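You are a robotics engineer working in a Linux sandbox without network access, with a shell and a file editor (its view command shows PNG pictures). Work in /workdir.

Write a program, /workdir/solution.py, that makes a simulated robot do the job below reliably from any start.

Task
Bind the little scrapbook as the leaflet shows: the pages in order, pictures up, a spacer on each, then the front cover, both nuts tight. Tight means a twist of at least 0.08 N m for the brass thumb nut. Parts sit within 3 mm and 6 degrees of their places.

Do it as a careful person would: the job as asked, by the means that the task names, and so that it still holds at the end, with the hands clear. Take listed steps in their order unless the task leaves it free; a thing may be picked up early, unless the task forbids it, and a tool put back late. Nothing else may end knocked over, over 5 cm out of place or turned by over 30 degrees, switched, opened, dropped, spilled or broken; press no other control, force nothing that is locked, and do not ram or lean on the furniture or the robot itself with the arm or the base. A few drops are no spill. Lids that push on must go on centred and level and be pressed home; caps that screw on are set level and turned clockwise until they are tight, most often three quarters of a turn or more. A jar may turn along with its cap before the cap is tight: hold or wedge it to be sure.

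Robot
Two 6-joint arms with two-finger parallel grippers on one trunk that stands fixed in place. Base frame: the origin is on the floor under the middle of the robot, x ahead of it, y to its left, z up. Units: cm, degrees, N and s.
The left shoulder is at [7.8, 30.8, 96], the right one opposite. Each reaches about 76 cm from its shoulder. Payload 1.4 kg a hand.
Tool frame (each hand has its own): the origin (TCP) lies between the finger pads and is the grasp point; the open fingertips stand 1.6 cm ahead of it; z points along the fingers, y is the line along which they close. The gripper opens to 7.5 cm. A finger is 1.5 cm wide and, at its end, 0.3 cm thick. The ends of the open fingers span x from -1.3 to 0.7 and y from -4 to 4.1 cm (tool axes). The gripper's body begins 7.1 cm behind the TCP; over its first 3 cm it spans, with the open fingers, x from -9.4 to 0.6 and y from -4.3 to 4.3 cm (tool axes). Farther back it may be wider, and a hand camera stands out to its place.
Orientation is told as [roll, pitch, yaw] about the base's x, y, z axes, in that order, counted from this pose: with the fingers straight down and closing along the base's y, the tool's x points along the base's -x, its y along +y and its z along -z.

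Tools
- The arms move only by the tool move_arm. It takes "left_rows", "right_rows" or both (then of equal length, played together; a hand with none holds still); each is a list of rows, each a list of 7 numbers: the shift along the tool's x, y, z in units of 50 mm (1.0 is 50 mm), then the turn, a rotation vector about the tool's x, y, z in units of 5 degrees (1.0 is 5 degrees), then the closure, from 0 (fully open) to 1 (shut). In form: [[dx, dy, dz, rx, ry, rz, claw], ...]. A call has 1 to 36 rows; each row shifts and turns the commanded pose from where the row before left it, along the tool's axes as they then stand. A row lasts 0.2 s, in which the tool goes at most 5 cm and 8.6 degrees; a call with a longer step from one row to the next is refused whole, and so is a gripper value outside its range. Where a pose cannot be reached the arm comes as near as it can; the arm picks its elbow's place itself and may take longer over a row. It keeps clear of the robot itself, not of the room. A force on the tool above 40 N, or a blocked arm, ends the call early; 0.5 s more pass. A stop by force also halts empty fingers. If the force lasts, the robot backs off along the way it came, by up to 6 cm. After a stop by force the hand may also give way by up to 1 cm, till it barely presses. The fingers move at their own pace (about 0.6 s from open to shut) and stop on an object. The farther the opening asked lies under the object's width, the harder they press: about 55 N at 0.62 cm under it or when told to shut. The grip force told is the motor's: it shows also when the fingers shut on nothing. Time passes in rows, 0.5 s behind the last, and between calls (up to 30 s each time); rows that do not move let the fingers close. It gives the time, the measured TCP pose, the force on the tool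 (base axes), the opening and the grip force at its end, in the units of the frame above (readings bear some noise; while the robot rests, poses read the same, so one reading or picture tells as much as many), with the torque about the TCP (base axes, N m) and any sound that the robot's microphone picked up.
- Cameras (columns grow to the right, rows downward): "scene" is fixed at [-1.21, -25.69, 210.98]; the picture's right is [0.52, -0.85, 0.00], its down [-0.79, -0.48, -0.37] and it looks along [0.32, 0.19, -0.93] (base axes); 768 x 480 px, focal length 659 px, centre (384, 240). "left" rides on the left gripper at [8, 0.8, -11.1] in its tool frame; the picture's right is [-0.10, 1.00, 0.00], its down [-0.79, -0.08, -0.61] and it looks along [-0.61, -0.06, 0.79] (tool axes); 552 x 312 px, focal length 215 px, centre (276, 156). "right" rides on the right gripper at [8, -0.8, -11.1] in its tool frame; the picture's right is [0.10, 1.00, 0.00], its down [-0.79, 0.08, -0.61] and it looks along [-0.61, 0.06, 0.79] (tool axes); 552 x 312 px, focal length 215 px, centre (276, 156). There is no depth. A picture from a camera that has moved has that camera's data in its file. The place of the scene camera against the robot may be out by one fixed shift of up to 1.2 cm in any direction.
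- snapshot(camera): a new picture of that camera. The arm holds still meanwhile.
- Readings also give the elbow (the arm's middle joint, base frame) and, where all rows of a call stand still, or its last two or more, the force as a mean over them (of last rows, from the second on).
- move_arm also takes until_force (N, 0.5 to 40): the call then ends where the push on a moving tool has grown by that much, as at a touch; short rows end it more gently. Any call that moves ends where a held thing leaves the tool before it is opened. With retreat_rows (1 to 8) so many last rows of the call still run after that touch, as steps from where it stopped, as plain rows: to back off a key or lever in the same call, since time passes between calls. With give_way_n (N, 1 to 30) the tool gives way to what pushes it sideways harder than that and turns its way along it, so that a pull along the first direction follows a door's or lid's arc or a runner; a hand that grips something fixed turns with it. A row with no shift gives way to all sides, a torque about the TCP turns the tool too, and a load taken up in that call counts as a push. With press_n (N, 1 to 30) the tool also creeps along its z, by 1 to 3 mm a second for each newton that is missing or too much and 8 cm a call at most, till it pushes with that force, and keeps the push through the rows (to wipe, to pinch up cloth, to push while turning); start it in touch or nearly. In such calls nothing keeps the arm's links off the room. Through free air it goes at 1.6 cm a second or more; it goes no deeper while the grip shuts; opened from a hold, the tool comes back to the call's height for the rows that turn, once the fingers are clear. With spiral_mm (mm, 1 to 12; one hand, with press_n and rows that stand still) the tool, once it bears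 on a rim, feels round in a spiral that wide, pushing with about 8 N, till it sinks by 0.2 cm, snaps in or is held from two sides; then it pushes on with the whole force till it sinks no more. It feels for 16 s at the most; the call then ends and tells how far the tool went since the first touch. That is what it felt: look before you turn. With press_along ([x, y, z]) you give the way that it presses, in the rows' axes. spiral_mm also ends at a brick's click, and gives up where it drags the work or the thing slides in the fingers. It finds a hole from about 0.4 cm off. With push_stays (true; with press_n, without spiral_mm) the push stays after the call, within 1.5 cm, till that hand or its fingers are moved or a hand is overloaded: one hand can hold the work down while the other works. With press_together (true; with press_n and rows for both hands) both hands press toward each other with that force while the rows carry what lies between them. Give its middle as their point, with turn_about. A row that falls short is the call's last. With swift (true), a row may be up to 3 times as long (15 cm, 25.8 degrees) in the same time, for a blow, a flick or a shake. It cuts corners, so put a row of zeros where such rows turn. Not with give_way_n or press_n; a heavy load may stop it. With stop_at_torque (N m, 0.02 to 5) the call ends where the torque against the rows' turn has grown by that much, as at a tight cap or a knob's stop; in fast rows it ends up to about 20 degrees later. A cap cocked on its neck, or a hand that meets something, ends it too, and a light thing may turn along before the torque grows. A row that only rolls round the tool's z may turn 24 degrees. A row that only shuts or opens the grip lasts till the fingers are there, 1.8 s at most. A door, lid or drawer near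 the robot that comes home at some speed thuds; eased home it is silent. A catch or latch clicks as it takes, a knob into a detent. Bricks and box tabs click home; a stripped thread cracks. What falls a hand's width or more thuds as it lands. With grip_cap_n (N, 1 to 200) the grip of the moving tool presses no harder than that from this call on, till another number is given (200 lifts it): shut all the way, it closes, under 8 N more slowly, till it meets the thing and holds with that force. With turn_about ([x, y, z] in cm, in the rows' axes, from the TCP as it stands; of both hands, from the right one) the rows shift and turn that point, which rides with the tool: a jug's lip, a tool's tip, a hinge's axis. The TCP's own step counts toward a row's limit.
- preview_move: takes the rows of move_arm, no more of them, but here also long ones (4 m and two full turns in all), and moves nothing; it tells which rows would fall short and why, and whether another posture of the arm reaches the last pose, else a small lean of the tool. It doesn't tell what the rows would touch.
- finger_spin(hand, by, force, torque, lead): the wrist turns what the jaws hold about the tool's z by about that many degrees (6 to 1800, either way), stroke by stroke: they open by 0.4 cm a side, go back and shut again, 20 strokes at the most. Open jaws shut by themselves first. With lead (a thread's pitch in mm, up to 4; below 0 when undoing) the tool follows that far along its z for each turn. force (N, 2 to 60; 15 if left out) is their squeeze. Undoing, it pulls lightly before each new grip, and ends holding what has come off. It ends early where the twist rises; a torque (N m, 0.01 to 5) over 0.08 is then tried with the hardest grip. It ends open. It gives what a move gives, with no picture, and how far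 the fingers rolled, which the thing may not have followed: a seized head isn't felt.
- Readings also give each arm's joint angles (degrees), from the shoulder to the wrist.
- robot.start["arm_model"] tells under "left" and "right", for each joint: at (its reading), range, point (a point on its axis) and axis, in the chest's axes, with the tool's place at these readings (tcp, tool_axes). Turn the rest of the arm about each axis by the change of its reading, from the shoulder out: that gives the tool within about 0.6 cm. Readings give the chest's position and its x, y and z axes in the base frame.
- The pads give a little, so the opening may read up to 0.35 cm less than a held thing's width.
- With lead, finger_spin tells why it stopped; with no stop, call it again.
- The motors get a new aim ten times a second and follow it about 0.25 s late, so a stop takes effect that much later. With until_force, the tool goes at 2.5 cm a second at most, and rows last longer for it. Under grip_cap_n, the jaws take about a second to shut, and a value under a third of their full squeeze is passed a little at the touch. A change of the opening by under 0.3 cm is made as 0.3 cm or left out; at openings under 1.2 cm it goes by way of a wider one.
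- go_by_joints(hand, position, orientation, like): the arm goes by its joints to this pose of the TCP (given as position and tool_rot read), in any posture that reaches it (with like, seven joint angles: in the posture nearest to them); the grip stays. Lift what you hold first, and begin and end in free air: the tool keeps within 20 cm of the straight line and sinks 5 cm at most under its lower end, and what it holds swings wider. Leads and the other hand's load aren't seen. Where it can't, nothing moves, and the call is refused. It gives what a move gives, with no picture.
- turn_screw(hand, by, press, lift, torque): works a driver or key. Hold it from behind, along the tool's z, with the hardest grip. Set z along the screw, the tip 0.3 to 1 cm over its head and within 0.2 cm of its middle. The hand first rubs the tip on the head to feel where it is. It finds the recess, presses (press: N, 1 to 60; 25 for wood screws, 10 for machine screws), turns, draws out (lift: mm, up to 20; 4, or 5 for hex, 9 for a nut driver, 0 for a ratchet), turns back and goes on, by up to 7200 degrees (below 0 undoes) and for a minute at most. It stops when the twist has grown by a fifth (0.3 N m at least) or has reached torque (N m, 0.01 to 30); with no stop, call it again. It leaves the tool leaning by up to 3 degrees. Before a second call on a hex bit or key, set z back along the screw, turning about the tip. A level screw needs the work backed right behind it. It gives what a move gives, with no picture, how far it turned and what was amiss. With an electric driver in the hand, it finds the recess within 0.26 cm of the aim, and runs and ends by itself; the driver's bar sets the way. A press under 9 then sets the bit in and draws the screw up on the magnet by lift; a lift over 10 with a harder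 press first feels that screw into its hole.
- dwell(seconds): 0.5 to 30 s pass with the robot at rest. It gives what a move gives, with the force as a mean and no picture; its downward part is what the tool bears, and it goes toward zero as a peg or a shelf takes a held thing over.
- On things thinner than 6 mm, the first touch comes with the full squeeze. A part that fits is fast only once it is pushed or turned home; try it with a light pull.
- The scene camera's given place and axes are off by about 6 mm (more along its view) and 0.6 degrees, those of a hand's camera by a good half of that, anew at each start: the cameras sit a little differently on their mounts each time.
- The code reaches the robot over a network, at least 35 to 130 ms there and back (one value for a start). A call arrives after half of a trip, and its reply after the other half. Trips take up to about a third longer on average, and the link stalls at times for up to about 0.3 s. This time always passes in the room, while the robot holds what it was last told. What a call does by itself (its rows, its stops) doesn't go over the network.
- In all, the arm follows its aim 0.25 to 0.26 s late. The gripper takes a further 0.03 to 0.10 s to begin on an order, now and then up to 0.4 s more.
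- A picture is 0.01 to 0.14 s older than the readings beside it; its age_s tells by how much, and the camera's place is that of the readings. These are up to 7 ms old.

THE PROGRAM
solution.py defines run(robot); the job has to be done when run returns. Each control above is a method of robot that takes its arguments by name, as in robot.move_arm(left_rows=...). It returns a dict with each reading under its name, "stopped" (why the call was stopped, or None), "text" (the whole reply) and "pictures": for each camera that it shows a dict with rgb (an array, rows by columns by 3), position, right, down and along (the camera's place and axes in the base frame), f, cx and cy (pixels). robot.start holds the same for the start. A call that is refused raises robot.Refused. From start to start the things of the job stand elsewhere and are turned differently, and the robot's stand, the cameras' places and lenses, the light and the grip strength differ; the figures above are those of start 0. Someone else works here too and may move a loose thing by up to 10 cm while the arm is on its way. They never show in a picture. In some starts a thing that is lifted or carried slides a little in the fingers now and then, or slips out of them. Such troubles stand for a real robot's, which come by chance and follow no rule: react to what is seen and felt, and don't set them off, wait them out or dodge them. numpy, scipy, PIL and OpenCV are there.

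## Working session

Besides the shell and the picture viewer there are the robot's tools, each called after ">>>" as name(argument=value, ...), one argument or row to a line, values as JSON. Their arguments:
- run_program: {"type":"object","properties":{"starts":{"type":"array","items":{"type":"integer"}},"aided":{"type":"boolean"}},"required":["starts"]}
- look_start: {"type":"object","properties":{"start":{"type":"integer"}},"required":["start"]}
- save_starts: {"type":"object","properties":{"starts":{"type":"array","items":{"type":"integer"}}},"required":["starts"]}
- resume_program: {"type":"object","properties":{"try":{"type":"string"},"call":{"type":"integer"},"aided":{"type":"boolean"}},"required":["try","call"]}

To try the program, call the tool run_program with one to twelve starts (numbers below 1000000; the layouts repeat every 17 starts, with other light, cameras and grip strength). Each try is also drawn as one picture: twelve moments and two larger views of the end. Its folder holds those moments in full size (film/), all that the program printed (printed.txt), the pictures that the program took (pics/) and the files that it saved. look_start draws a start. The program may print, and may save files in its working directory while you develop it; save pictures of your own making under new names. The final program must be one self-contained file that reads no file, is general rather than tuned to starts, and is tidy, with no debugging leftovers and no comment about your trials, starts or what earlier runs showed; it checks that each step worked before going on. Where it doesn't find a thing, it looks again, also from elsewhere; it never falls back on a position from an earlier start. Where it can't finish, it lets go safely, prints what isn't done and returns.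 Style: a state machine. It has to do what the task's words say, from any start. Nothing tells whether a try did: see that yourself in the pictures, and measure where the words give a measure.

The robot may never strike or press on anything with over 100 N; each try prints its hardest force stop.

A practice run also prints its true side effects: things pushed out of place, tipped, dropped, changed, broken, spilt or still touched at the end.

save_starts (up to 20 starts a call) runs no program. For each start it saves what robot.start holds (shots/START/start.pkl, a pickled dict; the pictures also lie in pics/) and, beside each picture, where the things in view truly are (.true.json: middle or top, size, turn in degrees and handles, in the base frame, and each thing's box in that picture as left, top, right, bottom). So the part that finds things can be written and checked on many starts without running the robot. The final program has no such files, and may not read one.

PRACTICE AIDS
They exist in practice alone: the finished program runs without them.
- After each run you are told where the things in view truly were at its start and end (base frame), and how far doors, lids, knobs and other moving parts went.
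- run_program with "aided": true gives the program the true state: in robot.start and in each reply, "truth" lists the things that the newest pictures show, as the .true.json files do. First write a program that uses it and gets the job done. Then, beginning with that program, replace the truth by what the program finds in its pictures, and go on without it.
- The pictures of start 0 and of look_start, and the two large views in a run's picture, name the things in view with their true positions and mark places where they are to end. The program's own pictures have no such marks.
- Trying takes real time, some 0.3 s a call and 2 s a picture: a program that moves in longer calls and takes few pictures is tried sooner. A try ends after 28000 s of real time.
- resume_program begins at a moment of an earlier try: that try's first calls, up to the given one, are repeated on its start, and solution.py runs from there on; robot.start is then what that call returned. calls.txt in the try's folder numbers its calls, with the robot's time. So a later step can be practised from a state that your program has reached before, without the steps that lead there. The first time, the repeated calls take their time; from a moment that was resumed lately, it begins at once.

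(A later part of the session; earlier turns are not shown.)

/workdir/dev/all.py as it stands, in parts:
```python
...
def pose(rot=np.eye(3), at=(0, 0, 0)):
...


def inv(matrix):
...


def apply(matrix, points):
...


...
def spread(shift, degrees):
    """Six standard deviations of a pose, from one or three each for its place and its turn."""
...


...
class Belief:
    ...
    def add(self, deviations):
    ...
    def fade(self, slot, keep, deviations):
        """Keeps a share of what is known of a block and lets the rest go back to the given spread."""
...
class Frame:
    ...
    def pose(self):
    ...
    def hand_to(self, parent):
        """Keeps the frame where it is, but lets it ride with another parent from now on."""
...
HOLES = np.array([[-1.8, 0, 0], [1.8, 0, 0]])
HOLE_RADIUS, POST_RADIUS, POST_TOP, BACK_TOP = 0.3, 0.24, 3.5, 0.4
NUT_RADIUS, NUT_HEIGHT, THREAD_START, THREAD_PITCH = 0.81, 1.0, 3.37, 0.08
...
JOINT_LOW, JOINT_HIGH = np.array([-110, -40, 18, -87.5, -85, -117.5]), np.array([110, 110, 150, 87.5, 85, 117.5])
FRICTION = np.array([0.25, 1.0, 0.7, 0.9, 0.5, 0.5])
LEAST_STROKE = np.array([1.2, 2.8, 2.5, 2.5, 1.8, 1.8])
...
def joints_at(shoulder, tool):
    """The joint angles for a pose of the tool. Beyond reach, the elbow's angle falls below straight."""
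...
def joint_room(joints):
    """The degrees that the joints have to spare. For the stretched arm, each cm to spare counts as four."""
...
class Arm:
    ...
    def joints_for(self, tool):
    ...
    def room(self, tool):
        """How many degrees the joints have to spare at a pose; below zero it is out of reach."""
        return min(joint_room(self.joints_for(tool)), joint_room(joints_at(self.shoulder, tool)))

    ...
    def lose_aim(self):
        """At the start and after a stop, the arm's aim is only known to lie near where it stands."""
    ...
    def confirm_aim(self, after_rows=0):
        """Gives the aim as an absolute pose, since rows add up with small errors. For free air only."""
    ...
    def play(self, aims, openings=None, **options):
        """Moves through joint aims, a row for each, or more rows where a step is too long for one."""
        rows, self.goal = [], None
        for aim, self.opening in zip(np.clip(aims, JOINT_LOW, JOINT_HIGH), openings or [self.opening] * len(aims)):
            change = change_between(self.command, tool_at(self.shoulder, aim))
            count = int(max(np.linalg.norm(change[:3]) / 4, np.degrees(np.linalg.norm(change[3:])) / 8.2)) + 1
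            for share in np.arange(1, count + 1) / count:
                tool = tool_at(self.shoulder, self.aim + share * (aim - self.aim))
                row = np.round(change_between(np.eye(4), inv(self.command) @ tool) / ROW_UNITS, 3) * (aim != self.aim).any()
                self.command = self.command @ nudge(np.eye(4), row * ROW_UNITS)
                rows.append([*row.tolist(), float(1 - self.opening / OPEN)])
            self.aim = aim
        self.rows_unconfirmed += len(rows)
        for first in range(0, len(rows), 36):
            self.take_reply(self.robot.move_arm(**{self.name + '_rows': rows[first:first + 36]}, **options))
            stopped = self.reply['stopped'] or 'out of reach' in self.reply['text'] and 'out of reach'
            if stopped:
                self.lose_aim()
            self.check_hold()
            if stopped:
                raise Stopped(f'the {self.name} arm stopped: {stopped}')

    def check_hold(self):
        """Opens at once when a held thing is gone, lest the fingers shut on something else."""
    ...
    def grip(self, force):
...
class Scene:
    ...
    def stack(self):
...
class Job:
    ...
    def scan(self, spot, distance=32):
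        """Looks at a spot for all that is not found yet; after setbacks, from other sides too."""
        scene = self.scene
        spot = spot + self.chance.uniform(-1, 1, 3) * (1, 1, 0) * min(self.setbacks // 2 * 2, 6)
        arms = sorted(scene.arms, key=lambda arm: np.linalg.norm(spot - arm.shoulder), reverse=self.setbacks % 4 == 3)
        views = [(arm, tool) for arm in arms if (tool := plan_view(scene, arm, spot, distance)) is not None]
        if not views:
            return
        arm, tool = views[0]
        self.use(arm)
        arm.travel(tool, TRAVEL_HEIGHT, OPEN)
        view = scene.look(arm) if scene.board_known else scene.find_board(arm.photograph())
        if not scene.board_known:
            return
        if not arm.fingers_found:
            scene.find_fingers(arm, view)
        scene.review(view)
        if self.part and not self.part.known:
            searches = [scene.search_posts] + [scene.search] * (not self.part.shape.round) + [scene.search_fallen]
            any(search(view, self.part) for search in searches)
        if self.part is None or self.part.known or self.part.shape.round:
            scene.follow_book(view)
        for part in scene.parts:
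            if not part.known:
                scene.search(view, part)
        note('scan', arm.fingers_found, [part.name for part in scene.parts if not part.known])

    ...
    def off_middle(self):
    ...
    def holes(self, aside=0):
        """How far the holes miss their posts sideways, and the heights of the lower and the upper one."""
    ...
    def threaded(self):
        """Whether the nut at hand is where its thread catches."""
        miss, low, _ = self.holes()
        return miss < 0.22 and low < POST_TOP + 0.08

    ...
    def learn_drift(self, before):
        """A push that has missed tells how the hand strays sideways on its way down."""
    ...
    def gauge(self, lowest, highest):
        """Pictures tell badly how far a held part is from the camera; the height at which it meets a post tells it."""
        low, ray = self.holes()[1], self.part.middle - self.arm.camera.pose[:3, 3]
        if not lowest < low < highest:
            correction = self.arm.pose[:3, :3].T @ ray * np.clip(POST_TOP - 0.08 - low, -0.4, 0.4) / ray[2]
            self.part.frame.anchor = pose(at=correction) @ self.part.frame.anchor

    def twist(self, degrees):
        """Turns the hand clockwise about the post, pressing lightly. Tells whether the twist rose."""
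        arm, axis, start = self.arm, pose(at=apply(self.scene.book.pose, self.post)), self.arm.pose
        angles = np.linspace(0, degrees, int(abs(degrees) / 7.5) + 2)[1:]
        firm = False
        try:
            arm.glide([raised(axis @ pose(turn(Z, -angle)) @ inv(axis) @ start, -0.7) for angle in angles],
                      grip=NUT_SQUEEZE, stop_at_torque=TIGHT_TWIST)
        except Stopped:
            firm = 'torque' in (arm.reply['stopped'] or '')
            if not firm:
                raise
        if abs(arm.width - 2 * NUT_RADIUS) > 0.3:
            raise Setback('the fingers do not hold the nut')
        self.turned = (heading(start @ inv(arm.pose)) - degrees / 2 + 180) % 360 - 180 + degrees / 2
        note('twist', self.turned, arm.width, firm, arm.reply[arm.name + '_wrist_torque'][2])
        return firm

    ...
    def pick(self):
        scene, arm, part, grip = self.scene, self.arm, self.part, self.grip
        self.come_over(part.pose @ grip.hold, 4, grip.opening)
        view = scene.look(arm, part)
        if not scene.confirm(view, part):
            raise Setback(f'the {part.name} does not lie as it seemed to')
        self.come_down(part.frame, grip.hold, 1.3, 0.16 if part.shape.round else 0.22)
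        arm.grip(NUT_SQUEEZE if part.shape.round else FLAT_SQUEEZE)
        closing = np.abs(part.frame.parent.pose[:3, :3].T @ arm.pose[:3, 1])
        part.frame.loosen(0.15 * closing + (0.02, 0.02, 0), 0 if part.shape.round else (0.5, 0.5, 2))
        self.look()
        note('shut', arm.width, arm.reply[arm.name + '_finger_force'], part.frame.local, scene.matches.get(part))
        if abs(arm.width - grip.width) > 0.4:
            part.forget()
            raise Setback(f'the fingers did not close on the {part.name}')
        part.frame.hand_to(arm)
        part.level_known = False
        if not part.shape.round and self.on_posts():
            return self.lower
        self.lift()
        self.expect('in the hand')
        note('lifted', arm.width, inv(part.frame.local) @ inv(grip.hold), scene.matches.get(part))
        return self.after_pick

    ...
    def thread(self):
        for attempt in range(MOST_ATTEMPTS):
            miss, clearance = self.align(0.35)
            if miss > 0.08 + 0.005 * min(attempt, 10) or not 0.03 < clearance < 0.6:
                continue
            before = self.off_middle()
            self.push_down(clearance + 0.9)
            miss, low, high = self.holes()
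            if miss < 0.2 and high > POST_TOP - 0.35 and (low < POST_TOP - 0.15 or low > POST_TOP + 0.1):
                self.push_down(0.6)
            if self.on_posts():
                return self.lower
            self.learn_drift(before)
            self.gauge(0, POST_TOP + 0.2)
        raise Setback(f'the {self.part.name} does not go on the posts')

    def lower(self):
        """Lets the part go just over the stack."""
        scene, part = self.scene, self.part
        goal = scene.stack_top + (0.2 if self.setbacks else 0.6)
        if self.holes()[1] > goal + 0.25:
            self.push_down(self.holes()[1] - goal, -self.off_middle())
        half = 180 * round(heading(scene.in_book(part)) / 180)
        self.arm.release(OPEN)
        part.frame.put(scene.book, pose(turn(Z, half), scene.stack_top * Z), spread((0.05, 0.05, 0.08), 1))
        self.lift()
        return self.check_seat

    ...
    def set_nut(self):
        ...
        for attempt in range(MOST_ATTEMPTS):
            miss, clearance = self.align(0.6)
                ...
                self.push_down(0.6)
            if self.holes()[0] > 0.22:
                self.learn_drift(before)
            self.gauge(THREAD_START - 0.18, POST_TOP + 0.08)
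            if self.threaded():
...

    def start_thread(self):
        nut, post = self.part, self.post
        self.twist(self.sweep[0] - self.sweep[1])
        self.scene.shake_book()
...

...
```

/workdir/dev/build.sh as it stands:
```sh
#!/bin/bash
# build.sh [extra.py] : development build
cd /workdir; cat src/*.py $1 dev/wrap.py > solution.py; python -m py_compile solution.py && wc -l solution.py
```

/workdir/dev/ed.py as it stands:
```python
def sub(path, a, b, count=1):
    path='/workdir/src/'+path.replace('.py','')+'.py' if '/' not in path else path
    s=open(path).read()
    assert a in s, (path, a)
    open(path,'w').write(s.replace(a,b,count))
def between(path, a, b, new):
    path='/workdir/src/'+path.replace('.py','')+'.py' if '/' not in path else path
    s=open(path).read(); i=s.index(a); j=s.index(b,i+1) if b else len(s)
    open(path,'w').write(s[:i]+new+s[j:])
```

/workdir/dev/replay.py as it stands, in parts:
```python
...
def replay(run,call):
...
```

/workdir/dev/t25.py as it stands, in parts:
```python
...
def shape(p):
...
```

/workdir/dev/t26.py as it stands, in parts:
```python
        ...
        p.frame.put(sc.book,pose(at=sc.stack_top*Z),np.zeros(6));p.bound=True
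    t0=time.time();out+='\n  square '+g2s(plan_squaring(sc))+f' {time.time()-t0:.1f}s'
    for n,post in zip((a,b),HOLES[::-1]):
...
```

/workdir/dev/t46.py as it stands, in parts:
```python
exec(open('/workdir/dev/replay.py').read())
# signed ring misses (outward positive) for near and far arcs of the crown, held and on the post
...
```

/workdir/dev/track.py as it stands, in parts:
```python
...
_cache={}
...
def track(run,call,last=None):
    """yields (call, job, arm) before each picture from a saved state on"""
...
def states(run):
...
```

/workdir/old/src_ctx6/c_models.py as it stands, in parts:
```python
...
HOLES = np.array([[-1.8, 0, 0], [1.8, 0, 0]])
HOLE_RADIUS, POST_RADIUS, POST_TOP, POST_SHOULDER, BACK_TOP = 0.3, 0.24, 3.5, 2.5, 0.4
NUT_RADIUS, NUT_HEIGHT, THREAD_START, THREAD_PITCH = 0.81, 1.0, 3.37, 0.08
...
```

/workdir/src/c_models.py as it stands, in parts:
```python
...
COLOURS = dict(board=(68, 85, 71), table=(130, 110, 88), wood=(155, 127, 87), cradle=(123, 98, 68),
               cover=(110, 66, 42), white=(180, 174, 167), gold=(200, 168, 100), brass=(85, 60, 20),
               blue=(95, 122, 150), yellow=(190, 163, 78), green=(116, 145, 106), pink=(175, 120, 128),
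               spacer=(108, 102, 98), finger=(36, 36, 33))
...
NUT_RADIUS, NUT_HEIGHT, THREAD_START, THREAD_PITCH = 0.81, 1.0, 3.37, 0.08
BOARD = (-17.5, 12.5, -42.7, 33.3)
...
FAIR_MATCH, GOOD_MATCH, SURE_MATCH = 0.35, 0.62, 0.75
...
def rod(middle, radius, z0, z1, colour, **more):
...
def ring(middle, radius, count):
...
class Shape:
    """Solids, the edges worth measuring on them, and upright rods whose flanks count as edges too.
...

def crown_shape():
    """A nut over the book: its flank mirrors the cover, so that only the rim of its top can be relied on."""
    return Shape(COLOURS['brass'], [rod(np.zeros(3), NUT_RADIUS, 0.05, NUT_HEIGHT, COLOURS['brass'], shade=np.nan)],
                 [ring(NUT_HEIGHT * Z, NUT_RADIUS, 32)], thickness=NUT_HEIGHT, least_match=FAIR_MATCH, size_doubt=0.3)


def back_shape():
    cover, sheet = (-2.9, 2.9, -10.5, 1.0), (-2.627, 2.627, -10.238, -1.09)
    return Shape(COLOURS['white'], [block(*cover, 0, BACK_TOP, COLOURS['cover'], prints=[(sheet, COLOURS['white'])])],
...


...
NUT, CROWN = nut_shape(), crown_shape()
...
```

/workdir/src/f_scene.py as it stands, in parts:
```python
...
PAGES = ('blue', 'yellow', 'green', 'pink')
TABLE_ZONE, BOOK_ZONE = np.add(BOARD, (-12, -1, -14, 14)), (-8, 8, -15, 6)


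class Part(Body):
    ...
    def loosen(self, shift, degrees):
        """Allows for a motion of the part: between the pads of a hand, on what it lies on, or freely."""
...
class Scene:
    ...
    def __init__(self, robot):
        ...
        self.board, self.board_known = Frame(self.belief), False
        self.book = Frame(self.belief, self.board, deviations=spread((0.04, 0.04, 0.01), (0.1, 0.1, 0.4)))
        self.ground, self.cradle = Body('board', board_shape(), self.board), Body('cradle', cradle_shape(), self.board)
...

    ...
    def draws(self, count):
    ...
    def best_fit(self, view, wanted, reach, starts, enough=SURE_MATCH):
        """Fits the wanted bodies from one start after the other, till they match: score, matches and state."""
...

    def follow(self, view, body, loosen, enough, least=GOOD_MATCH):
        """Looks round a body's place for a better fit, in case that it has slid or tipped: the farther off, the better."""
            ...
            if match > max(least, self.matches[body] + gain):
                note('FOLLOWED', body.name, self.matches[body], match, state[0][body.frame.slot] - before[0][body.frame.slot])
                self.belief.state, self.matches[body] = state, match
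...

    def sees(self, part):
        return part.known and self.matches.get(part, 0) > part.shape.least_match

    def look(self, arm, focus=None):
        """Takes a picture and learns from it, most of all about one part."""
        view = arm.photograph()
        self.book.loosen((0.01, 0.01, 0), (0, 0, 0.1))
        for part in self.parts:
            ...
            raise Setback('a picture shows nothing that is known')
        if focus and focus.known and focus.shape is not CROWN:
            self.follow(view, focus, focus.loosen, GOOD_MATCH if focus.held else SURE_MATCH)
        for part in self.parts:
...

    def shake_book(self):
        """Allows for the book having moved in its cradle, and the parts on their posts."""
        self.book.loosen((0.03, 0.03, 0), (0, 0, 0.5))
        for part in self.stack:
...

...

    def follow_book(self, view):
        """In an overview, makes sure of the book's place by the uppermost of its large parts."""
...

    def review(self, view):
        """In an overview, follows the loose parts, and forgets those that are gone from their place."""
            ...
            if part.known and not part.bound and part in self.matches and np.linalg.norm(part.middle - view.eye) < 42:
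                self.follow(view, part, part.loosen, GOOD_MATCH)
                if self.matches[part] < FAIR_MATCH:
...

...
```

```bash
cd /workdir && python3 - <<'E'
exec(open('/workdir/dev/ed.py').read())
s=open('src/c_models.py').read();a=s.index('def crown_shape');b=s.index('def back_shape')
s=s[:a]+'''def crown_shape():
    """A nut over the book: its flank mirrors the cover, so that only the chamfered rim of its top can be relied on."""
    radius = NUT_RADIUS - 0.035
    return Shape(COLOURS['brass'], [rod(np.zeros(3), radius, 0.05, NUT_HEIGHT, COLOURS['brass'], shade=np.nan)],
                 [ring(NUT_HEIGHT * Z, radius, 32)], thickness=NUT_HEIGHT, least_match=FAIR_MATCH, size_doubt=0.3)


'''+s[b:]
open('src/c_models.py','w').write(s)
sub('f_scene','''        if focus and focus.known and focus.shape is not CROWN:
            self.follow(view, focus, focus.loosen, GOOD_MATCH if focus.held else SURE_MATCH)''','''        if focus and focus.known and (focus.held or focus.shape is not CROWN):
            self.follow(view, focus, focus.loosen, GOOD_MATCH if focus.held and focus.shape is not CROWN else SURE_MATCH)''')
# book: bounded play instead of a random walk, no free following
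s=open('src/f_scene.py').read();a=s.index('    def follow_book');b=s.index('    def review');open('src/f_scene.py','w').write(s[:a]+s[b:])
sub('h_job','''        if self.part is None or self.part.known or self.part.shape.round:
            scene.follow_book(view)
''','')
sub('f_scene',"def follow(self, view, body, loosen, enough, least=GOOD_MATCH):","def follow(self, view, part, enough):")
s=open('src/f_scene.py').read();a=s.index('    def follow(');b=s.index('    def sees')
s=s[:a]+'''    def follow(self, view, part, enough):
        """Looks round a part's place for a better fit, in case that it has slid or tipped: the farther off, the better."""
        for shift, degrees, gain in ((0.25, 4, 0.1), (0.6, 12, 0.25)):
            if self.matches.get(part, 1) > enough:
                break
            before = self.belief.state
            part.loosen(shift, degrees)
            match, _, state = self.best_fit(view, [part], 6, [self.belief.mean, *self.draws(8)], 0.88)
            if match > max(GOOD_MATCH, self.matches[part] + gain):
                note('FOLLOWED', part.name, self.matches[part], match, state[0][part.frame.slot] - before[0][part.frame.slot])
                self.belief.state, self.matches[part] = state, match
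            else:
                self.belief.state = before
            view.follow()

'''+s[b:]
open('src/f_scene.py','w').write(s)
sub('f_scene','self.follow(view, focus, focus.loosen, ','self.follow(view, focus, ')
sub('f_scene','self.follow(view, part, part.loosen, GOOD_MATCH)','self.follow(view, part, GOOD_MATCH)')
sub('f_scene','''TABLE_ZONE, BOOK_ZONE = np.add(BOARD, (-12, -1, -14, 14)), (-8, 8, -15, 6)
''','''TABLE_ZONE, BOOK_ZONE = np.add(BOARD, (-12, -1, -14, 14)), (-8, 8, -15, 6)
BOOK_PLAY = spread((0.07, 0.07, 0.015), (0.1, 0.1, 0.8))
''')
sub('f_scene','deviations=spread((0.04, 0.04, 0.01), (0.1, 0.1, 0.4)))','deviations=0.5 * BOOK_PLAY)')
sub('f_scene','self.book.loosen((0.01, 0.01, 0), (0, 0, 0.1))','self.belief.fade(self.book.slot, 0.99, BOOK_PLAY)')
sub('f_scene','self.book.loosen((0.03, 0.03, 0), (0, 0, 0.5))','self.belief.fade(self.book.slot, 0.85, BOOK_PLAY)')
sub('e_arm','''        """How many degrees the joints have to spare at a pose; below zero it is out of reach."""
        return min(joint_room(self.joints_for(tool)), joint_room(joints_at(self.shoulder, tool)))''','''        """How many degrees the joints have to spare at a pose; below zero it is out of reach or too near the trunk."""
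        joints = self.joints_for(tool)
        return min(joint_room(joints), joint_room(joints_at(self.shoulder, tool)), INWARD_SWING + np.sign(self.shoulder[1]) * joints[0])''')
sub('e_arm','''FRICTION = np.array''','''INWARD_SWING = 68
FRICTION = np.array''')
sub('e_arm','''            if stopped:
                self.lose_aim()
            self.check_hold()''','''            if stopped:
                self.lose_aim()
            if stopped == 'out of reach':
                self.confirm_aim()
            self.check_hold()''')
E
cat > dev/t47.py <<'E'
exec(open('/workdir/dev/replay.py').read())
note=lambda *w: ev.append(f'F{w[2]:.2f}>{w[3]:.2f}') if w[0]=='FOLLOWED' else None
for run in sys.argv[1:]:
    S=states(run)
    for i,(k,s,nm) in enumerate(S):
        if (s,nm)!=('carry','nut'): continue
        last=[kk for kk,ss,_ in S[i+1:] if ss!='set_nut'][0];ev=[];E=[]
        for c,job,arm in track(run,k,last):
            sc=job.scene;job.part.shape=CROWN;log=_cache[run][0]
            if len(log[c-1]['args'].get(arm.name+'_rows',[]))==4: job.part.loosen(.02,2)
            sc.look(arm,job.part)
            board=[np.array(x['centre']) for e in log[:20] for x in (e['res'] or {}).get('truth') or [] if 'board' in x['name']][0]
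            est=job.part.middle;est=apply(inv(sc.board.pose),est)
            t=min([np.array(x['centre'])-np.r_[board[:2]+(2.5,4.69),75.4] for x in log[c]['res']['truth'] if 'nut' in x['name']],key=lambda t:np.linalg.norm(t-est))
            E.append(est-t);ev.append(f'{sc.matches.get(job.part,0):.2f}')
        print(run[-2:],k,'first',np.mean(E[:2],0),'last',np.mean(E[-2:],0),' '.join(ev).replace('0.','.')[:90],flush=True)
E
(OMP_NUM_THREADS=1 python3 dev/t47.py 029_start200022 029_start200023 029_start200029 029_start200032 > v/a.txt & OMP_NUM_THREADS=1 python3 dev/t47.py 030_start200026 030_start200028 030_start200034 030_start200038 > v/b.txt; wait); cat v/a.txt v/b.txt | sed 's/\b0\././g'
```

```text
22 359 first [.05 .02 .02] last [.02 .01 .01] .73 F.65>.76 .76 .79
22 484 first [.07 .   .01] last [ .02 -.01  .03] .88 .80 .92 .84 .84
23 584 first [.02 .   .02] last [ .04 -.09 -.01] .88 .80 .80 .80 .92
23 713 first [ .04 -.05 -.01] last [-.03 -.04 -.  ] .87 .91 .96 1.00
29 366 first [ .01 -.05  .06] last [ .02 -.05 -.03] .96 .96 .96 .96 .84 .84 .91
29 589 first [-.05 -.04  .09] last [-.02  .02  .03] .91 .83 .83
32 374 first [-.01 -.04  .02] last [-.06 -.02  .05] .87 .87 .87 .87
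32 513 first [ .07  .01 -.07] last [ .07  .01 -.07] F.26>.69 .69
32 546 first [ .01 -.05  .1 ] last [-.02 -.06 -.  ] .87 .91 .91 1.00 1.00 1.00 1.00 1.00
26 338 first [.   .01 .06] last [-.02  .03  .06] .88 .81 .80 .73
26 440 first [-.07  .01 -.04] last [-.12  .03 -.05] .71 .76 .83 .83 .83 .79 .83
28 427 first [ .03 -.01 -.07] last [.08 .02 .03] .88 F.62>.79 .79 .90 .79 .91 .75 .88 .79 .92
28 566 first [-.04 -.08  .05] last [ .02 -.05  .04] .81 .84 .96
34 349 first [ .07 -.01 -.  ] last [ .02  .02 -.03] .70 .75 .73 .73 .68 .64
34 461 first [-.03 -.    .02] last [-.08  .1  -.11] .83 .87 .87 .91 .87 F.48>.95 .95 .91 .96 .96 F.04>.96 .96 .91 .95
38 323 first [ .02 -.09  .02] last [-.01 -.07  .02] .92 .75 .96
38 438 first [-.06 -.02  .01] last [-.06 -.02  .01] F.33>.92 .92
38 472 first [-.05  .04  .08] last [-.   -.02  .04] .77 .91 .91 .91
```

```bash
cd /workdir && python3 - <<'E'
exec(open('/workdir/dev/ed.py').read())
sub('h_job','''        """Whether the nut at hand is where its thread catches."""
        miss, low, _ = self.holes()
        return miss < 0.22 and low < POST_TOP + 0.08''','''        """Whether the nut at hand may have caught its thread; all the more so if it is not seen well."""
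        miss, low, _ = self.holes()
        doubt = 0.3 * (self.scene.matches.get(self.part, 0) < GOOD_MATCH)
        return miss < 0.3 + doubt and low < POST_TOP + 0.1 + doubt''')
sub('h_job','''        if not lowest < low < highest:''','''        if not lowest < low < highest and self.scene.matches.get(self.part, 0) > GOOD_MATCH:''')
sub('h_job','''    def twist(self, degrees):
        """Turns the hand clockwise about the post, pressing lightly. Tells whether the twist rose."""
        arm, axis, start = self.arm, pose(at=apply(self.scene.book.pose, self.post)), self.arm.pose
''','''    def twist(self, degrees, aside=np.zeros(3)):
        """Turns the hand clockwise about the post, pressing lightly. Tells whether the twist rose."""
        arm, axis = self.arm, pose(at=apply(self.scene.book.pose, self.post))
        start = pose(at=self.scene.book.pose[:3, :3] @ aside) @ arm.pose
''')
sub('h_job','''        nut, post = self.part, self.post
        self.twist(self.sweep[0] - self.sweep[1])''','''        nut, post = self.part, self.post
        self.twist(self.sweep[0] - self.sweep[1], -self.off_middle())''')
sub('h_job','''            if self.holes()[0] > 0.22:
                self.learn_drift(before)
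''','''            self.learn_drift(before)
''')
E
python3 dev/tr.py 030_start200034 160 226 spacer | sed 's/\b0\././g; s/strip 39.[456] 9.[678] 76.[0-9] y-*[0-9]* t0//g' | cut -c1-150 | grep -v hover| head -44
```

```text
163 231s down [.04 -.03 -.04] .92 |  
165 233s shut 5.58 15.20 [-7.96 -29.18 .02 -.39 -.04 .12] .68 |  
165 233s holes [-7.98 -29.20 -.04] .00 .68 -.20 |  
167 236s lifted 5.58 [-.33 .11 -.18 1.27 .65 .45] .70 |   strip 30.8 -19.7 77.5 y-89 t1
172 244s holes [-.04 -.09 4.05] .00 .67 .20 |   strip 39.1 9.6 79.6 y-89 t1
174 247s SETBACK the spacer is not seen in the hand |   strip 39.3 9.6 79.2 y-89 t2
183 257s holes [.21 -.05 4.19] .02 .66 .10 |   strip 39.4 9.6 79.8 y-90 t2
185 260s holes [-.05 -.08 3.91] .00 .65 .20 |   strip 39.1 9.6 79.5 y-89 t3
187 264s SETBACK the spacer is not seen in the hand |   strip 39.1 9.6 79.1 y-89 t2
196 274s holes [-.01 -.08 3.91] .01 .68 .70 |   strip 39.2 9.6 79.5 y-89 t2
198 277s holes [.06 .05 3.90] .01 .66 -.20 |   strip 39.3 9.7 79.5 y-89 t2
198 277s push 1.30 [.00 .00 .00] |   strip 39.3 9.7 79.5 y-89 t2
200 279s holes [.10 .12 3.45] .00 .64 4.50 |   strip 39.3 9.8 79.0 y-89 t2
202 282s holes [-.09 .03 3.65] .01 .62 -.30 |   strip 39.1 9.6 79.2 y-89 t2
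204 285s holes [.11 -.04 3.89] .01 .66 .60 |   strip 39.3 9.6 79.5 y-90 t2
206 288s holes [-.11 .00 3.78] .02 .70 .60 |   strip 39.1 9.6 79.4 y-90 t2
208 291s holes [-.03 .06 3.73] .02 .67 -.60 |   strip 39.2 9.7 79.3 y-89 t2
208 291s push 1.12 [.00 .00 .00] |   strip 39.2 9.7 79.3 y-89 t2
210 293s holes [.05 .17 3.45] .00 .61 3.70 |   strip 39.2 9.8 79.0 y-89 t3
212 298s holes [.15 .08 4.14] .02 .66 .70 |   strip 39.3 9.6 79.7 y-90 t3
214 301s SETBACK the spacer is not seen in the hand |   strip 39.2 9.5 79.2 y-90 t2
217 305s set down .30 [-8.00 -18.20 .12 .02 -.40 .02] |   strip 39.1 9.4 81.7 y-90 t2
```

```bash
cd /workdir && python3 dev/ov.py 030_start200034 "[163,165,167,172,200,214]" 5 3 "(215,115,335,185)" 2>&1 | sed 's/np.float64//g' | cut -c1-4,130-400
```

```text
163 ] [ -8.02 -29.19  -0.03  -0.     0.07   0.1 ]
165  [ -8.33 -29.2   -0.04  -0.07   0.08   0.58]
167 [ -8.33 -29.35   1.9   -1.41   0.6    0.26]
172   -0.14 -0.1   0.02] [-0.04 -0.09  4.05 -1.68  0.04 -0.  ]
200  -0.16 -0.1   0.03] [ 0.1   0.12  3.45 -0.82  0.07  0.21]
214 -0.17 -0.1   0.12] [-0.02 -0.14  3.64 -1.27  0.01  0.05]
```

View /workdir/v/a.png

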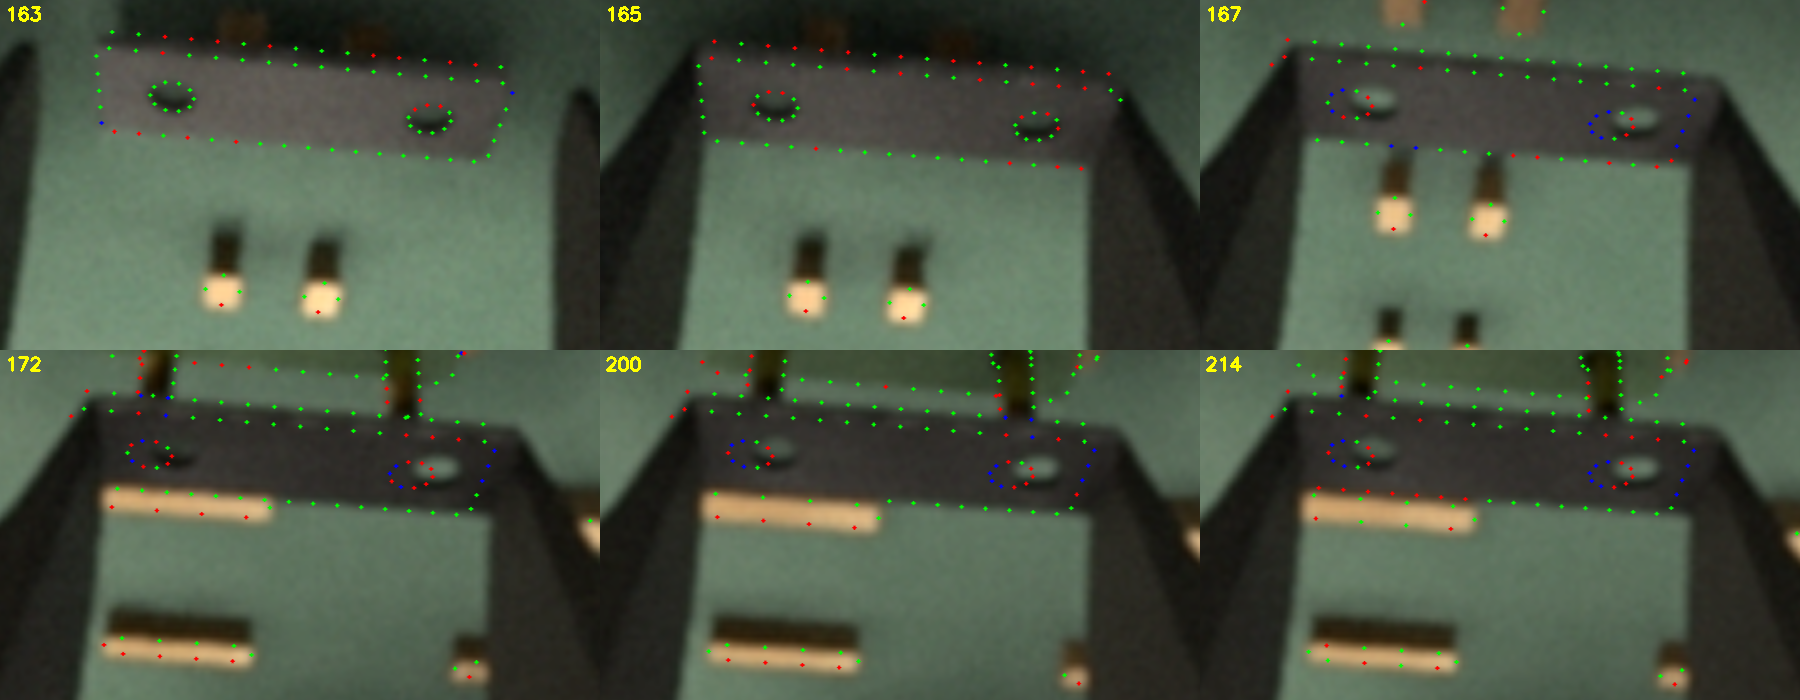

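```bash
cd /workdir && for r in runs/029* runs/030*; do grep -h " lifted 5" $r/notes.txt | awk '{gsub(/[\[\]]/,""); printf "%s/%.1f ", $5, $10}' | sed 's/0\././g'; echo; done; python3 dev/tr.py 030_start200038 84 112 yellow | sed 's/\b0\././g' | cut -c1-150 | head -14;  python3 dev/tr.py 030_start200038 272 300 front | sed 's/\b0\././g' | cut -c1-150 | head -14
```

```text
-.02/-1.2 -.00/.0 .00/-.3 .00/-.0 .03/.3 .00/-.1 -.00/.2 -.00/-.1 .00/.8 
-.01/1.0 .03/-.3 -.04/.3 .03/-.1 -.04/1.1 -.15/.5 -.07/.6 -.02/-.2 .02/-.3 
.01/.6 .01/.2 .02/-1.2 .02/.1 .02/-.4 .14/.6 .01/-.2 .13/.8 .15/-.5 
-.01/-.7 .00/.0 .00/-.3 .01/.1 .01/.9 -.01/-.8 -.00/.5 -.01/-.6 .01/-.7 
.02/-.8 .01/-.1 .02/-.3 .00/.9 .02/.4 .00/1.0 .01/1.5 .00/.1 .00/-.8 
.00/-.3 .01/.3 .00/-.9 .00/.4 .00/.1 -.00/.1 .00/-.1 .01/-.1 .03/.2 .01/-1.2 
.01/-.5 .01/.1 .01/.1 .01/.1 .01/.9 -.33/.5 .02/-.1 .01/-.5 .00/.9 .01/.3 
-.01/.5 -.01/-.3 -.00/-.7 .00/-.8 .00/.1 -.01/1.4 -.00/.1 -.01/.2 -.00/.2 -.01/-1.0 .00/1.7 
85 130s lifted 5.58 [-.00 .04 -.20 .37 .44 -.66] .99 | page 50.6 29.5 76.6 y-89 t1
87 135s SETBACK the left hand has lost its hold | page 50.4 29.5 75.7 y-89 t0
93 142s FOUND yellow page 1.00 [.83 29.46 .13 -.13 -.33 .28] .47 2 | page 50.4 29.5 75.7 y-89 t0
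95 146s grip left carry [-.00 .20 1.58 123.26 123.26 -8.36] 5.60 7.50 | page 50.4 29.5 75.7 y-89 t0
98 152s merit 1.00 1.10 | page 50.4 29.5 75.7 y-89 t0
100 155s hover [-.01 .12 -.03] 1.00 | page 50.4 29.5 75.7 y-89 t0
102 157s down [.01 .12 .02] 1.00 | page 50.4 29.5 75.7 y-89 t0
104 159s shut 5.58 8.80 [.76 29.50 .03 -.38 -.11 1.43] .99 | page 50.4 29.4 75.7 y-89 t0
104 159s holes [.77 29.47 .06] .00 .99 .20 | page 50.4 29.4 75.7 y-89 t0
106 161s lifted 5.58 [.00 .01 -.26 .55 .16 -.77] 1.00 | page 49.9 29.4 76.7 y-88 t1
111 169s holes [-.17 -.16 3.81] .01 .99 1.10 | page 49.3 -.2 79.5 y-90 t1
273 403s lifted 5.78 [-.01 .09 -.31 .32 .51 -.96] .99 | front 50.5 -16.8 76.2 y-89 t2
275 408s SETBACK the right hand has lost its hold | front 49.8 -16.6 75.6 y-90 t0
281 414s FOUND front cover .99 [.23 -16.54 .04 .50 .03 -.17] .41 2 | front 49.8 -16.6 75.6 y-90 t0
284 422s grip left carry [-.00 .61 1.39 106.67 106.67 -34.62] 5.80 7.50 | front 49.8 -16.6 75.6 y-90 t0
287 428s merit .96 1.06 | front 49.8 -16.6 75.6 y-90 t0
289 432s hover [.20 -.19 -.07] .89 | front 49.8 -16.6 75.6 y-90 t0
291 435s hover [-.07 -.14 .14] .83 | front 49.8 -16.6 75.6 y-90 t0
293 436s down [.07 -.27 .18] .94 | front 49.8 -16.6 75.6 y-90 t0
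295 439s shut 5.78 15.70 [.53 -16.60 .02 .05 .09 -1.49] .94 | front 49.9 -16.7 75.6 y-92 t0
295 439s holes [.47 -16.57 -.02] .01 .94 .80 | front 49.9 -16.7 75.6 y-92 t0
297 441s lifted 5.78 [.00 .26 -.27 .14 -.01 1.74] .92 | front 49.5 -16.3 76.2 y-92 t1
```

```bash
cd /workdir && python3 - <<'E'
exec(open('/workdir/dev/ed.py').read())
sub('h_job','''        part.frame.hand_to(arm)
''','''        part.frame.hand_to(arm)
        part.frame.anchor = pose(at=-apply(part.frame.local, grip.hold[:3, 3])[1] * Y) @ part.frame.anchor
''')
sub('h_job','''        """Lets the part go just over the stack."""''','''        """Lets the part go just over the stack, and if it can be, past the posts' shoulders, on which it might hang."""''')
sub('h_job','''        goal = scene.stack_top + (0.2 if self.setbacks else 0.6)
        if self.holes()[1] > goal + 0.25:''','''        goal = np.clip(POST_SHOULDER - 0.35, scene.stack_top + 0.25, scene.stack_top + 0.6)
        if self.holes()[1] > goal + 0.1:''')
sub('c_models','HOLE_RADIUS, POST_RADIUS, POST_TOP, BACK_TOP = 0.3, 0.24, 3.5, 0.4','HOLE_RADIUS, POST_RADIUS, POST_TOP, POST_SHOULDER, BACK_TOP = 0.3, 0.24, 3.5, 2.5, 0.4')
E
python3 dev/t26.py 2>&1 | grep -E "NONE|,|Error" | head -20; dev/build.sh dev/x.py
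```

```text
  File "/workdir/dev/t26.py", line 21, in <module>
TypeError: plan_squaring() missing 1 required positional argument: 'tip_level'
2068 solution.py
```

```bash
cd /workdir && sed -i 's/plan_squaring(sc)/plan_squaring(sc,.65)/' dev/t26.py && timeout 500 python3 dev/t26.py > v/t26.txt 2>&1; grep -cE "NONE|inf" v/t26.txt; grep -E "NONE|inf|Error" v/t26.txt | head; grep -A14 "^37,5" v/t26.txt | cut -c1-130
```

```text
0
37,5:  | blue p l h-90 l8 o7.5 cost 0.1 [-1.  0.  0.] 0.1s | spacer l h-90 l12 o7.5 cost 0.1 [-1.  0.  0.] 0.1s | yellow l h-90 l8
47,0:  | blue p l h-90 l12 o7.5 cost 0.1 [-1.  0.  0.] 0.1s | spacer l h-90 l28 o7.5 cost 0.1 [-1.  0.  0.] 0.2s | yellow l h-90 l
```

>>> run_program(
  starts=[200034,200024,200027,200031,200033,200035],
  aided=true,
)

```text
start 200034: the program ran to its end; ended at 1031 s after 565 calls; force stops 0; side effects: none; picture: runs/031_start200034/film.png
truly, at the start (base frame, cm): blue scrapbook page middle [32.0, 20.0, 75.7], turned -90.0 degrees; grey spacer strip middle [31.5, -8.5, 75.5], turned -90.0 degrees; yellow scrapbook page middle [41.2, 34.5, 75.7], turned -90.0 degrees; grey spacer strip middle [31.5, -14.0, 75.5], turned -90.0 degrees; green scrapbook page middle [41.2, 20.0, 75.7], turned -90.0 degrees; grey spacer strip middle [31.5, -19.5, 75.5], turned -90.0 degrees; pink scrapbook page middle [32.0, 34.5, 75.7], turned -90.0 degrees; grey spacer strip middle [31.5, -25.0, 75.5], turned -90.0 degrees; scrapbook front middle [41.2, -11.6, 75.6], turned -90.0 degrees; brass thumb nut middle [41.2, -22.5, 74.9], turned -90.0 degrees; brass thumb nut middle [42.7, -30.7, 74.9], turned -43.0 degrees; scrapbook back middle [39.5, 4.9, 77.1], turned -90.0 degrees; green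 craft board middle [37.0, 5.0, 74.6], turned -90.0 degrees; orange t-shirt middle [51.1, 63.7, 77.3], its own corners (two of the hem, then the upper outer ends) [[43.8, 63.7, 73.6], [51.0, 65.1, 73.6], [56.4, 54.4, 73.6], [46.2, 72.1, 73.6]], the middle of its top edge [59.0, 62.8, 74.2], 19% lying open
truly, at the end (base frame, cm): blue scrapbook page middle [39.5, 5.0, 76.0], turned -90.0 degrees; yellow scrapbook page middle [39.6, 5.0, 76.5], turned -90.0 degrees; green scrapbook page middle [39.6, 5.0, 77.1], turned -89.0 degrees; pink scrapbook page middle [39.6, 5.0, 77.6], turned -89.0 degrees; scrapbook front middle [39.6, 5.0, 78.0], turned -90.0 degrees; brass thumb nut middle [41.3, 9.7, 78.8], turned 1.0 degrees; brass thumb nut middle [37.7, 9.7, 78.8], turned 73.0 degrees; scrapbook back middle [39.5, 5.0, 77.1], turned -90.0 degrees; green craft board middle [37.0, 5.0, 74.6], turned -90.0 degrees
The scrapbook is bound.
real 1705 sim 1031.0 calls 566 todo 0 setbacks 1

start 200024: the program ran to its end; ended at 1130 s after 615 calls; force stops 0; side effects: none; picture: runs/031_start200024/film.png
truly, at the start (base frame, cm): blue scrapbook page middle [42.0, 10.0, 75.7], turned -90.0 degrees; grey spacer strip middle [41.5, -18.5, 75.5], turned -90.0 degrees; yellow scrapbook page middle [51.2, 24.5, 75.7], turned -90.0 degrees; grey spacer strip middle [41.5, -24.0, 75.5], turned -90.0 degrees; green scrapbook page middle [51.2, 10.0, 75.7], turned -90.0 degrees; grey spacer strip middle [41.5, -29.5, 75.5], turned -90.0 degrees; pink scrapbook page middle [42.0, 24.5, 75.7], turned -90.0 degrees; grey spacer strip middle [41.5, -35.0, 75.5], turned -90.0 degrees; scrapbook front middle [51.2, -21.6, 75.6], turned -90.0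 degrees; brass thumb nut middle [51.2, -32.5, 74.9], turned -90.0 degrees; brass thumb nut middle [51.2, -37.5, 74.9], turned -90.0 degrees; green craft board middle [47.0, -5.0, 74.6], turned -90.0 degrees; scrapbook back middle [49.5, -5.1, 77.1], turned -90.0 degrees
truly, at the end (base frame, cm): blue scrapbook page middle [49.6, -5.0, 76.0], turned -89.0 degrees; grey spacer strip middle [49.5, -0.3, 76.1], turned -89.0 degrees; yellow scrapbook page middle [49.6, -5.0, 76.5], turned -89.0 degrees; grey spacer strip middle [49.5, -0.3, 77.7], turned -89.0 degrees; green scrapbook page middle [49.5, -5.0, 77.1], turned -89.0 degrees; grey spacer strip middle [49.5, -0.3, 76.6], turned 91.0 degrees; pink scrapbook page middle [49.5, -5.0, 77.6], turned -89.0 degrees; grey spacer strip middle [49.4, -0.3, 77.1], turned 91.0 degrees; scrapbook front middle [49.5, -5.0, 78.0], turned -89.0 degrees; brass thumb nut middle [51.3, -0.3, 78.8], turned -1.0 degrees; brass thumb nut middle [47.7, -0.3, 78.8], turned 11.0 degrees; green craft board middle [47.0, -5.0, 74.6], turned -90.0 degrees; orange t-shirt middle [61.1, 53.7, 77.3], its own corners (two of the hem, then the upper outer ends) [[53.8, 53.7, 73.6], [61.0, 55.1, 73.6], [66.4, 44.4, 73.6], [56.2, 62.1, 73.6]], the middle of its top edge [69.0, 52.7, 74.2], 19% lying open; scrapbook back middle [49.5, -5.0, 77.1], turned -90.0 degrees
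The scrapbook is bound.
real 2019 sim 1129.9 calls 616 todo 0 setbacks 1

start 200027: the program ran to its end; ended at 1066 s after 605 calls; force stops 0; side effects: none; picture: runs/031_start200027/film.png
truly, at the start (base frame, cm): blue scrapbook page middle [42.0, 10.0, 75.7], turned -90.0 degrees; grey spacer strip middle [41.5, -18.5, 75.5], turned -90.0 degrees; yellow scrapbook page middle [51.2, 24.5, 75.7], turned -90.0 degrees; grey spacer strip middle [41.5, -24.0, 75.5], turned -90.0 degrees; green scrapbook page middle [51.2, 10.0, 75.7], turned -90.0 degrees; grey spacer strip middle [41.5, -29.5, 75.5], turned -90.0 degrees; pink scrapbook page middle [42.0, 24.5, 75.7], turned -90.0 degrees; grey spacer strip middle [41.5, -35.0, 75.5], turned -90.0 degrees; scrapbook front middle [51.2, -21.6, 75.6], turned -90.0 degrees; brass thumb nut middle [51.2, -32.5, 74.9], turned -90.0 degrees; brass thumb nut middle [50.6, -41.9, 74.9], turned 160.0 degrees; green craft board middle [47.0, -5.0, 74.6], turned -90.0 degrees; scrapbook back middle [49.5, -5.1, 77.1], turned -90.0 degrees
truly, at the end (base frame, cm): blue scrapbook page middle [49.5, -5.0, 76.0], turned -89.0 degrees; grey spacer strip middle [49.4, -0.3, 76.1], turned -90.0 degrees; yellow scrapbook page middle [49.5, -5.0, 76.5], turned -89.0 degrees; grey spacer strip middle [49.5, -0.3, 76.6], turned -89.0 degrees; green scrapbook page middle [49.5, -5.0, 77.0], turned -90.0 degrees; grey spacer strip middle [49.5, -0.3, 77.1], turned -90.0 degrees; pink scrapbook page middle [49.4, -5.0, 77.6], turned -90.0 degrees; grey spacer strip middle [49.4, -0.3, 77.7], turned -90.0 degrees; scrapbook front middle [49.5, -5.0, 78.0], turned -90.0 degrees; brass thumb nut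 middle [51.3, -0.3, 78.8], turned -61.0 degrees; brass thumb nut middle [47.7, -0.3, 78.8], turned -110.0 degrees; orange t-shirt middle [61.1, 53.7, 77.3], its own corners (two of the hem, then the upper outer ends) [[53.8, 53.7, 73.6], [61.0, 55.1, 73.6], [66.4, 44.4, 73.6], [56.2, 62.1, 73.6]], the middle of its top edge [69.0, 52.7, 74.2], 19% lying open; green craft board middle [47.0, -5.0, 74.6], turned -90.0 degrees; scrapbook back middle [49.5, -5.1, 77.1], turned -90.0 degrees
The scrapbook is bound.
real 1675 sim 1066.3 calls 606 todo 0 setbacks 2

start 200031: the program ran to its end; ended at 1116 s after 605 calls; force stops 0; side effects: none; picture: runs/031_start200031/film.png
truly, at the start (base frame, cm): blue scrapbook page middle [42.0, 10.0, 75.7], turned -90.0 degrees; grey spacer strip middle [41.5, -18.5, 75.5], turned -90.0 degrees; yellow scrapbook page middle [51.2, 24.5, 75.7], turned -90.0 degrees; grey spacer strip middle [41.5, -24.0, 75.5], turned -90.0 degrees; green scrapbook page middle [51.2, 10.0, 75.7], turned -90.0 degrees; grey spacer strip middle [41.5, -29.5, 75.5], turned -90.0 degrees; pink scrapbook page middle [42.0, 24.5, 75.7], turned -90.0 degrees; grey spacer strip middle [41.5, -35.0, 75.5], turned -90.0 degrees; scrapbook front middle [51.2, -21.6, 75.6], turned -90.0 degrees; brass thumb nut middle [49.8, -34.8, 74.9], turned 103.0 degrees; brass thumb nut middle [49.5, -39.1, 74.9], turned 71.0 degrees; green craft board middle [47.0, -5.0, 74.6], turned -90.0 degrees; scrapbook back middle [49.5, -5.1, 77.1], turned -90.0 degrees
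truly, at the end (base frame, cm): blue scrapbook page middle [49.6, -5.0, 76.0], turned -90.0 degrees; grey spacer strip middle [57.4, -3.9, 74.5], turned -40.0 degrees; yellow scrapbook page middle [49.6, -5.1, 76.5], turned -91.0 degrees; grey spacer strip middle [49.9, -12.6, 74.5], turned 90.0 degrees; green scrapbook page middle [49.6, -5.0, 77.1], turned -91.0 degrees; grey spacer strip middle [49.6, -0.3, 77.1], turned -91.0 degrees; pink scrapbook page middle [49.6, -5.0, 77.6], turned -91.0 degrees; grey spacer strip middle [49.6, -0.3, 77.7], turned -91.0 degrees; scrapbook front middle [49.6, -5.1, 78.0], turned -91.0 degrees; brass thumb nut middle [51.4, -0.3, 78.8], turned 125.0 degrees; brass thumb nut middle [47.8, -0.3, 78.8], turned 166.0 degrees; orange t-shirt middle [61.1, 53.7, 77.3], its own corners (two of the hem, then the upper outer ends) [[53.8, 53.7, 73.6], [61.0, 55.1, 73.6], [66.4, 44.4, 73.6], [56.2, 62.1, 73.6]], the middle of its top edge [69.0, 52.7, 74.2], 19% lying open; green craft board middle [47.0, -5.0, 74.6], turned -90.0 degrees; scrapbook back middle [49.6, -5.1, 77.1], turned -90.0 degrees
The scrapbook is bound.
real 1781 sim 1115.5 calls 606 todo 0 setbacks 2

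start 200033: the program ran to its end; ended at 1034 s after 596 calls; force stops 0; side effects: none; picture: runs/031_start200033/film.png
truly, at the start (base frame, cm): blue scrapbook page middle [47.0, 5.0, 75.7], turned -90.0 degrees; grey spacer strip middle [46.5, -23.5, 75.5], turned -90.0 degrees; yellow scrapbook page middle [56.2, 19.5, 75.7], turned -90.0 degrees; grey spacer strip middle [46.5, -29.0, 75.5], turned -90.0 degrees; green scrapbook page middle [56.2, 5.0, 75.7], turned -90.0 degrees; grey spacer strip middle [46.5, -34.5, 75.5], turned -90.0 degrees; pink scrapbook page middle [47.0, 19.5, 75.7], turned -90.0 degrees; grey spacer strip middle [46.5, -40.0, 75.5], turned -90.0 degrees; scrapbook front middle [56.2, -26.6, 75.6], turned -90.0 degrees; brass thumb nut middle [56.2, -37.5, 74.9], turned -90.0 degrees; brass thumb nut middle [54.6, -43.6, 74.9], turned -73.0 degrees; green craft board middle [52.0, -10.0, 74.6], turned -90.0 degrees; scrapbook back middle [54.5, -10.1, 77.1], turned -90.0 degrees
truly, at the end (base frame, cm): blue scrapbook page middle [54.6, -10.0, 76.0], turned -89.0 degrees; grey spacer strip middle [54.4, -5.3, 76.1], turned -91.0 degrees; yellow scrapbook page middle [54.5, -10.0, 76.5], turned -89.0 degrees; grey spacer strip middle [54.5, -5.3, 76.6], turned 89.0 degrees; green scrapbook page middle [54.5, -10.0, 77.0], turned -90.0 degrees; grey spacer strip middle [54.5, -5.3, 77.1], turned -92.0 degrees; pink scrapbook page middle [54.5, -10.0, 77.6], turned -90.0 degrees; grey spacer strip middle [54.5, -5.3, 77.7], turned 90.0 degrees; scrapbook front middle [54.5, -10.0, 78.0], turned -89.0 degrees; brass thumb nut middle [56.3, -5.3, 78.8], turned -97.0 degrees; brass thumb nut middle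 [52.7, -5.3, 78.8], turned -12.0 degrees; green craft board middle [52.0, -10.0, 74.6], turned -90.0 degrees; scrapbook back middle [54.5, -10.1, 77.1], turned -90.0 degrees; orange t-shirt middle [66.1, 48.7, 77.3], its own corners (two of the hem, then the upper outer ends) [[58.8, 48.7, 73.6], [66.0, 50.1, 73.6], [71.4, 39.3, 73.6], [61.2, 57.1, 73.6]], the middle of its top edge [74.0, 47.7, 74.2], 19% lying open
The scrapbook is bound.
real 1798 sim 1033.5 calls 597 todo 0 setbacks 0

start 200035: the program ran to its end; ended at 1069 s after 564 calls; force stops 0; side effects: none; picture: runs/031_start200035/film.png
truly, at the start (base frame, cm): blue scrapbook page middle [47.0, 5.0, 75.7], turned -90.0 degrees; grey spacer strip middle [46.5, -23.5, 75.5], turned -90.0 degrees; yellow scrapbook page middle [56.2, 19.5, 75.7], turned -90.0 degrees; grey spacer strip middle [46.5, -29.0, 75.5], turned -90.0 degrees; green scrapbook page middle [56.2, 5.0, 75.7], turned -90.0 degrees; grey spacer strip middle [46.5, -34.5, 75.5], turned -90.0 degrees; pink scrapbook page middle [47.0, 19.5, 75.7], turned -90.0 degrees; grey spacer strip middle [46.5, -40.0, 75.5], turned -90.0 degrees; scrapbook front middle [56.2, -26.6, 75.6], turned -90.0 degrees; brass thumb nut middle [56.2, -37.5, 74.9], turned -90.0 degrees; brass thumb nut middle [57.0, -46.2, 74.9], turned 87.0 degrees; green craft board middle [52.0, -10.0, 74.6], turned -90.0 degrees; scrapbook back middle [54.5, -10.1, 77.1], turned -90.0 degrees
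truly, at the end (base frame, cm): blue scrapbook page middle [54.5, -10.0, 76.0], turned -90.0 degrees; grey spacer strip middle [54.6, -5.3, 76.1], turned 90.0 degrees; yellow scrapbook page middle [54.5, -9.9, 76.5], turned -91.0 degrees; grey spacer strip middle [54.6, -5.3, 77.7], turned 89.0 degrees; green scrapbook page middle [54.6, -9.9, 77.1], turned -90.0 degrees; grey spacer strip middle [54.6, -5.2, 76.6], turned -91.0 degrees; pink scrapbook page middle [54.6, -9.9, 77.6], turned -90.0 degrees; grey spacer strip middle [54.6, -5.3, 77.1], turned 88.0 degrees; scrapbook front middle [54.6, -10.1, 78.0], turned -90.0 degrees; brass thumb nut middle [56.3, -5.3, 78.8], turned -50.0 degrees; brass thumb nut middle [52.7, -5.3, 78.8], turned 87.0 degrees; green craft board middle [52.0, -10.0, 74.6], turned -90.0 degrees; orange t-shirt middle [66.1, 48.7, 77.3], its own corners (two of the hem, then the upper outer ends) [[58.8, 48.7, 73.6], [66.0, 50.1, 73.6], [71.4, 39.3, 73.6], [61.2, 57.1, 73.6]], the middle of its top edge [74.0, 47.7, 74.2], 19% lying open; scrapbook back middle [54.5, -10.0, 77.1], turned -90.0 degrees
The scrapbook is bound.
real 1839 sim 1069.0 calls 565 todo 0 setbacks 0
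```

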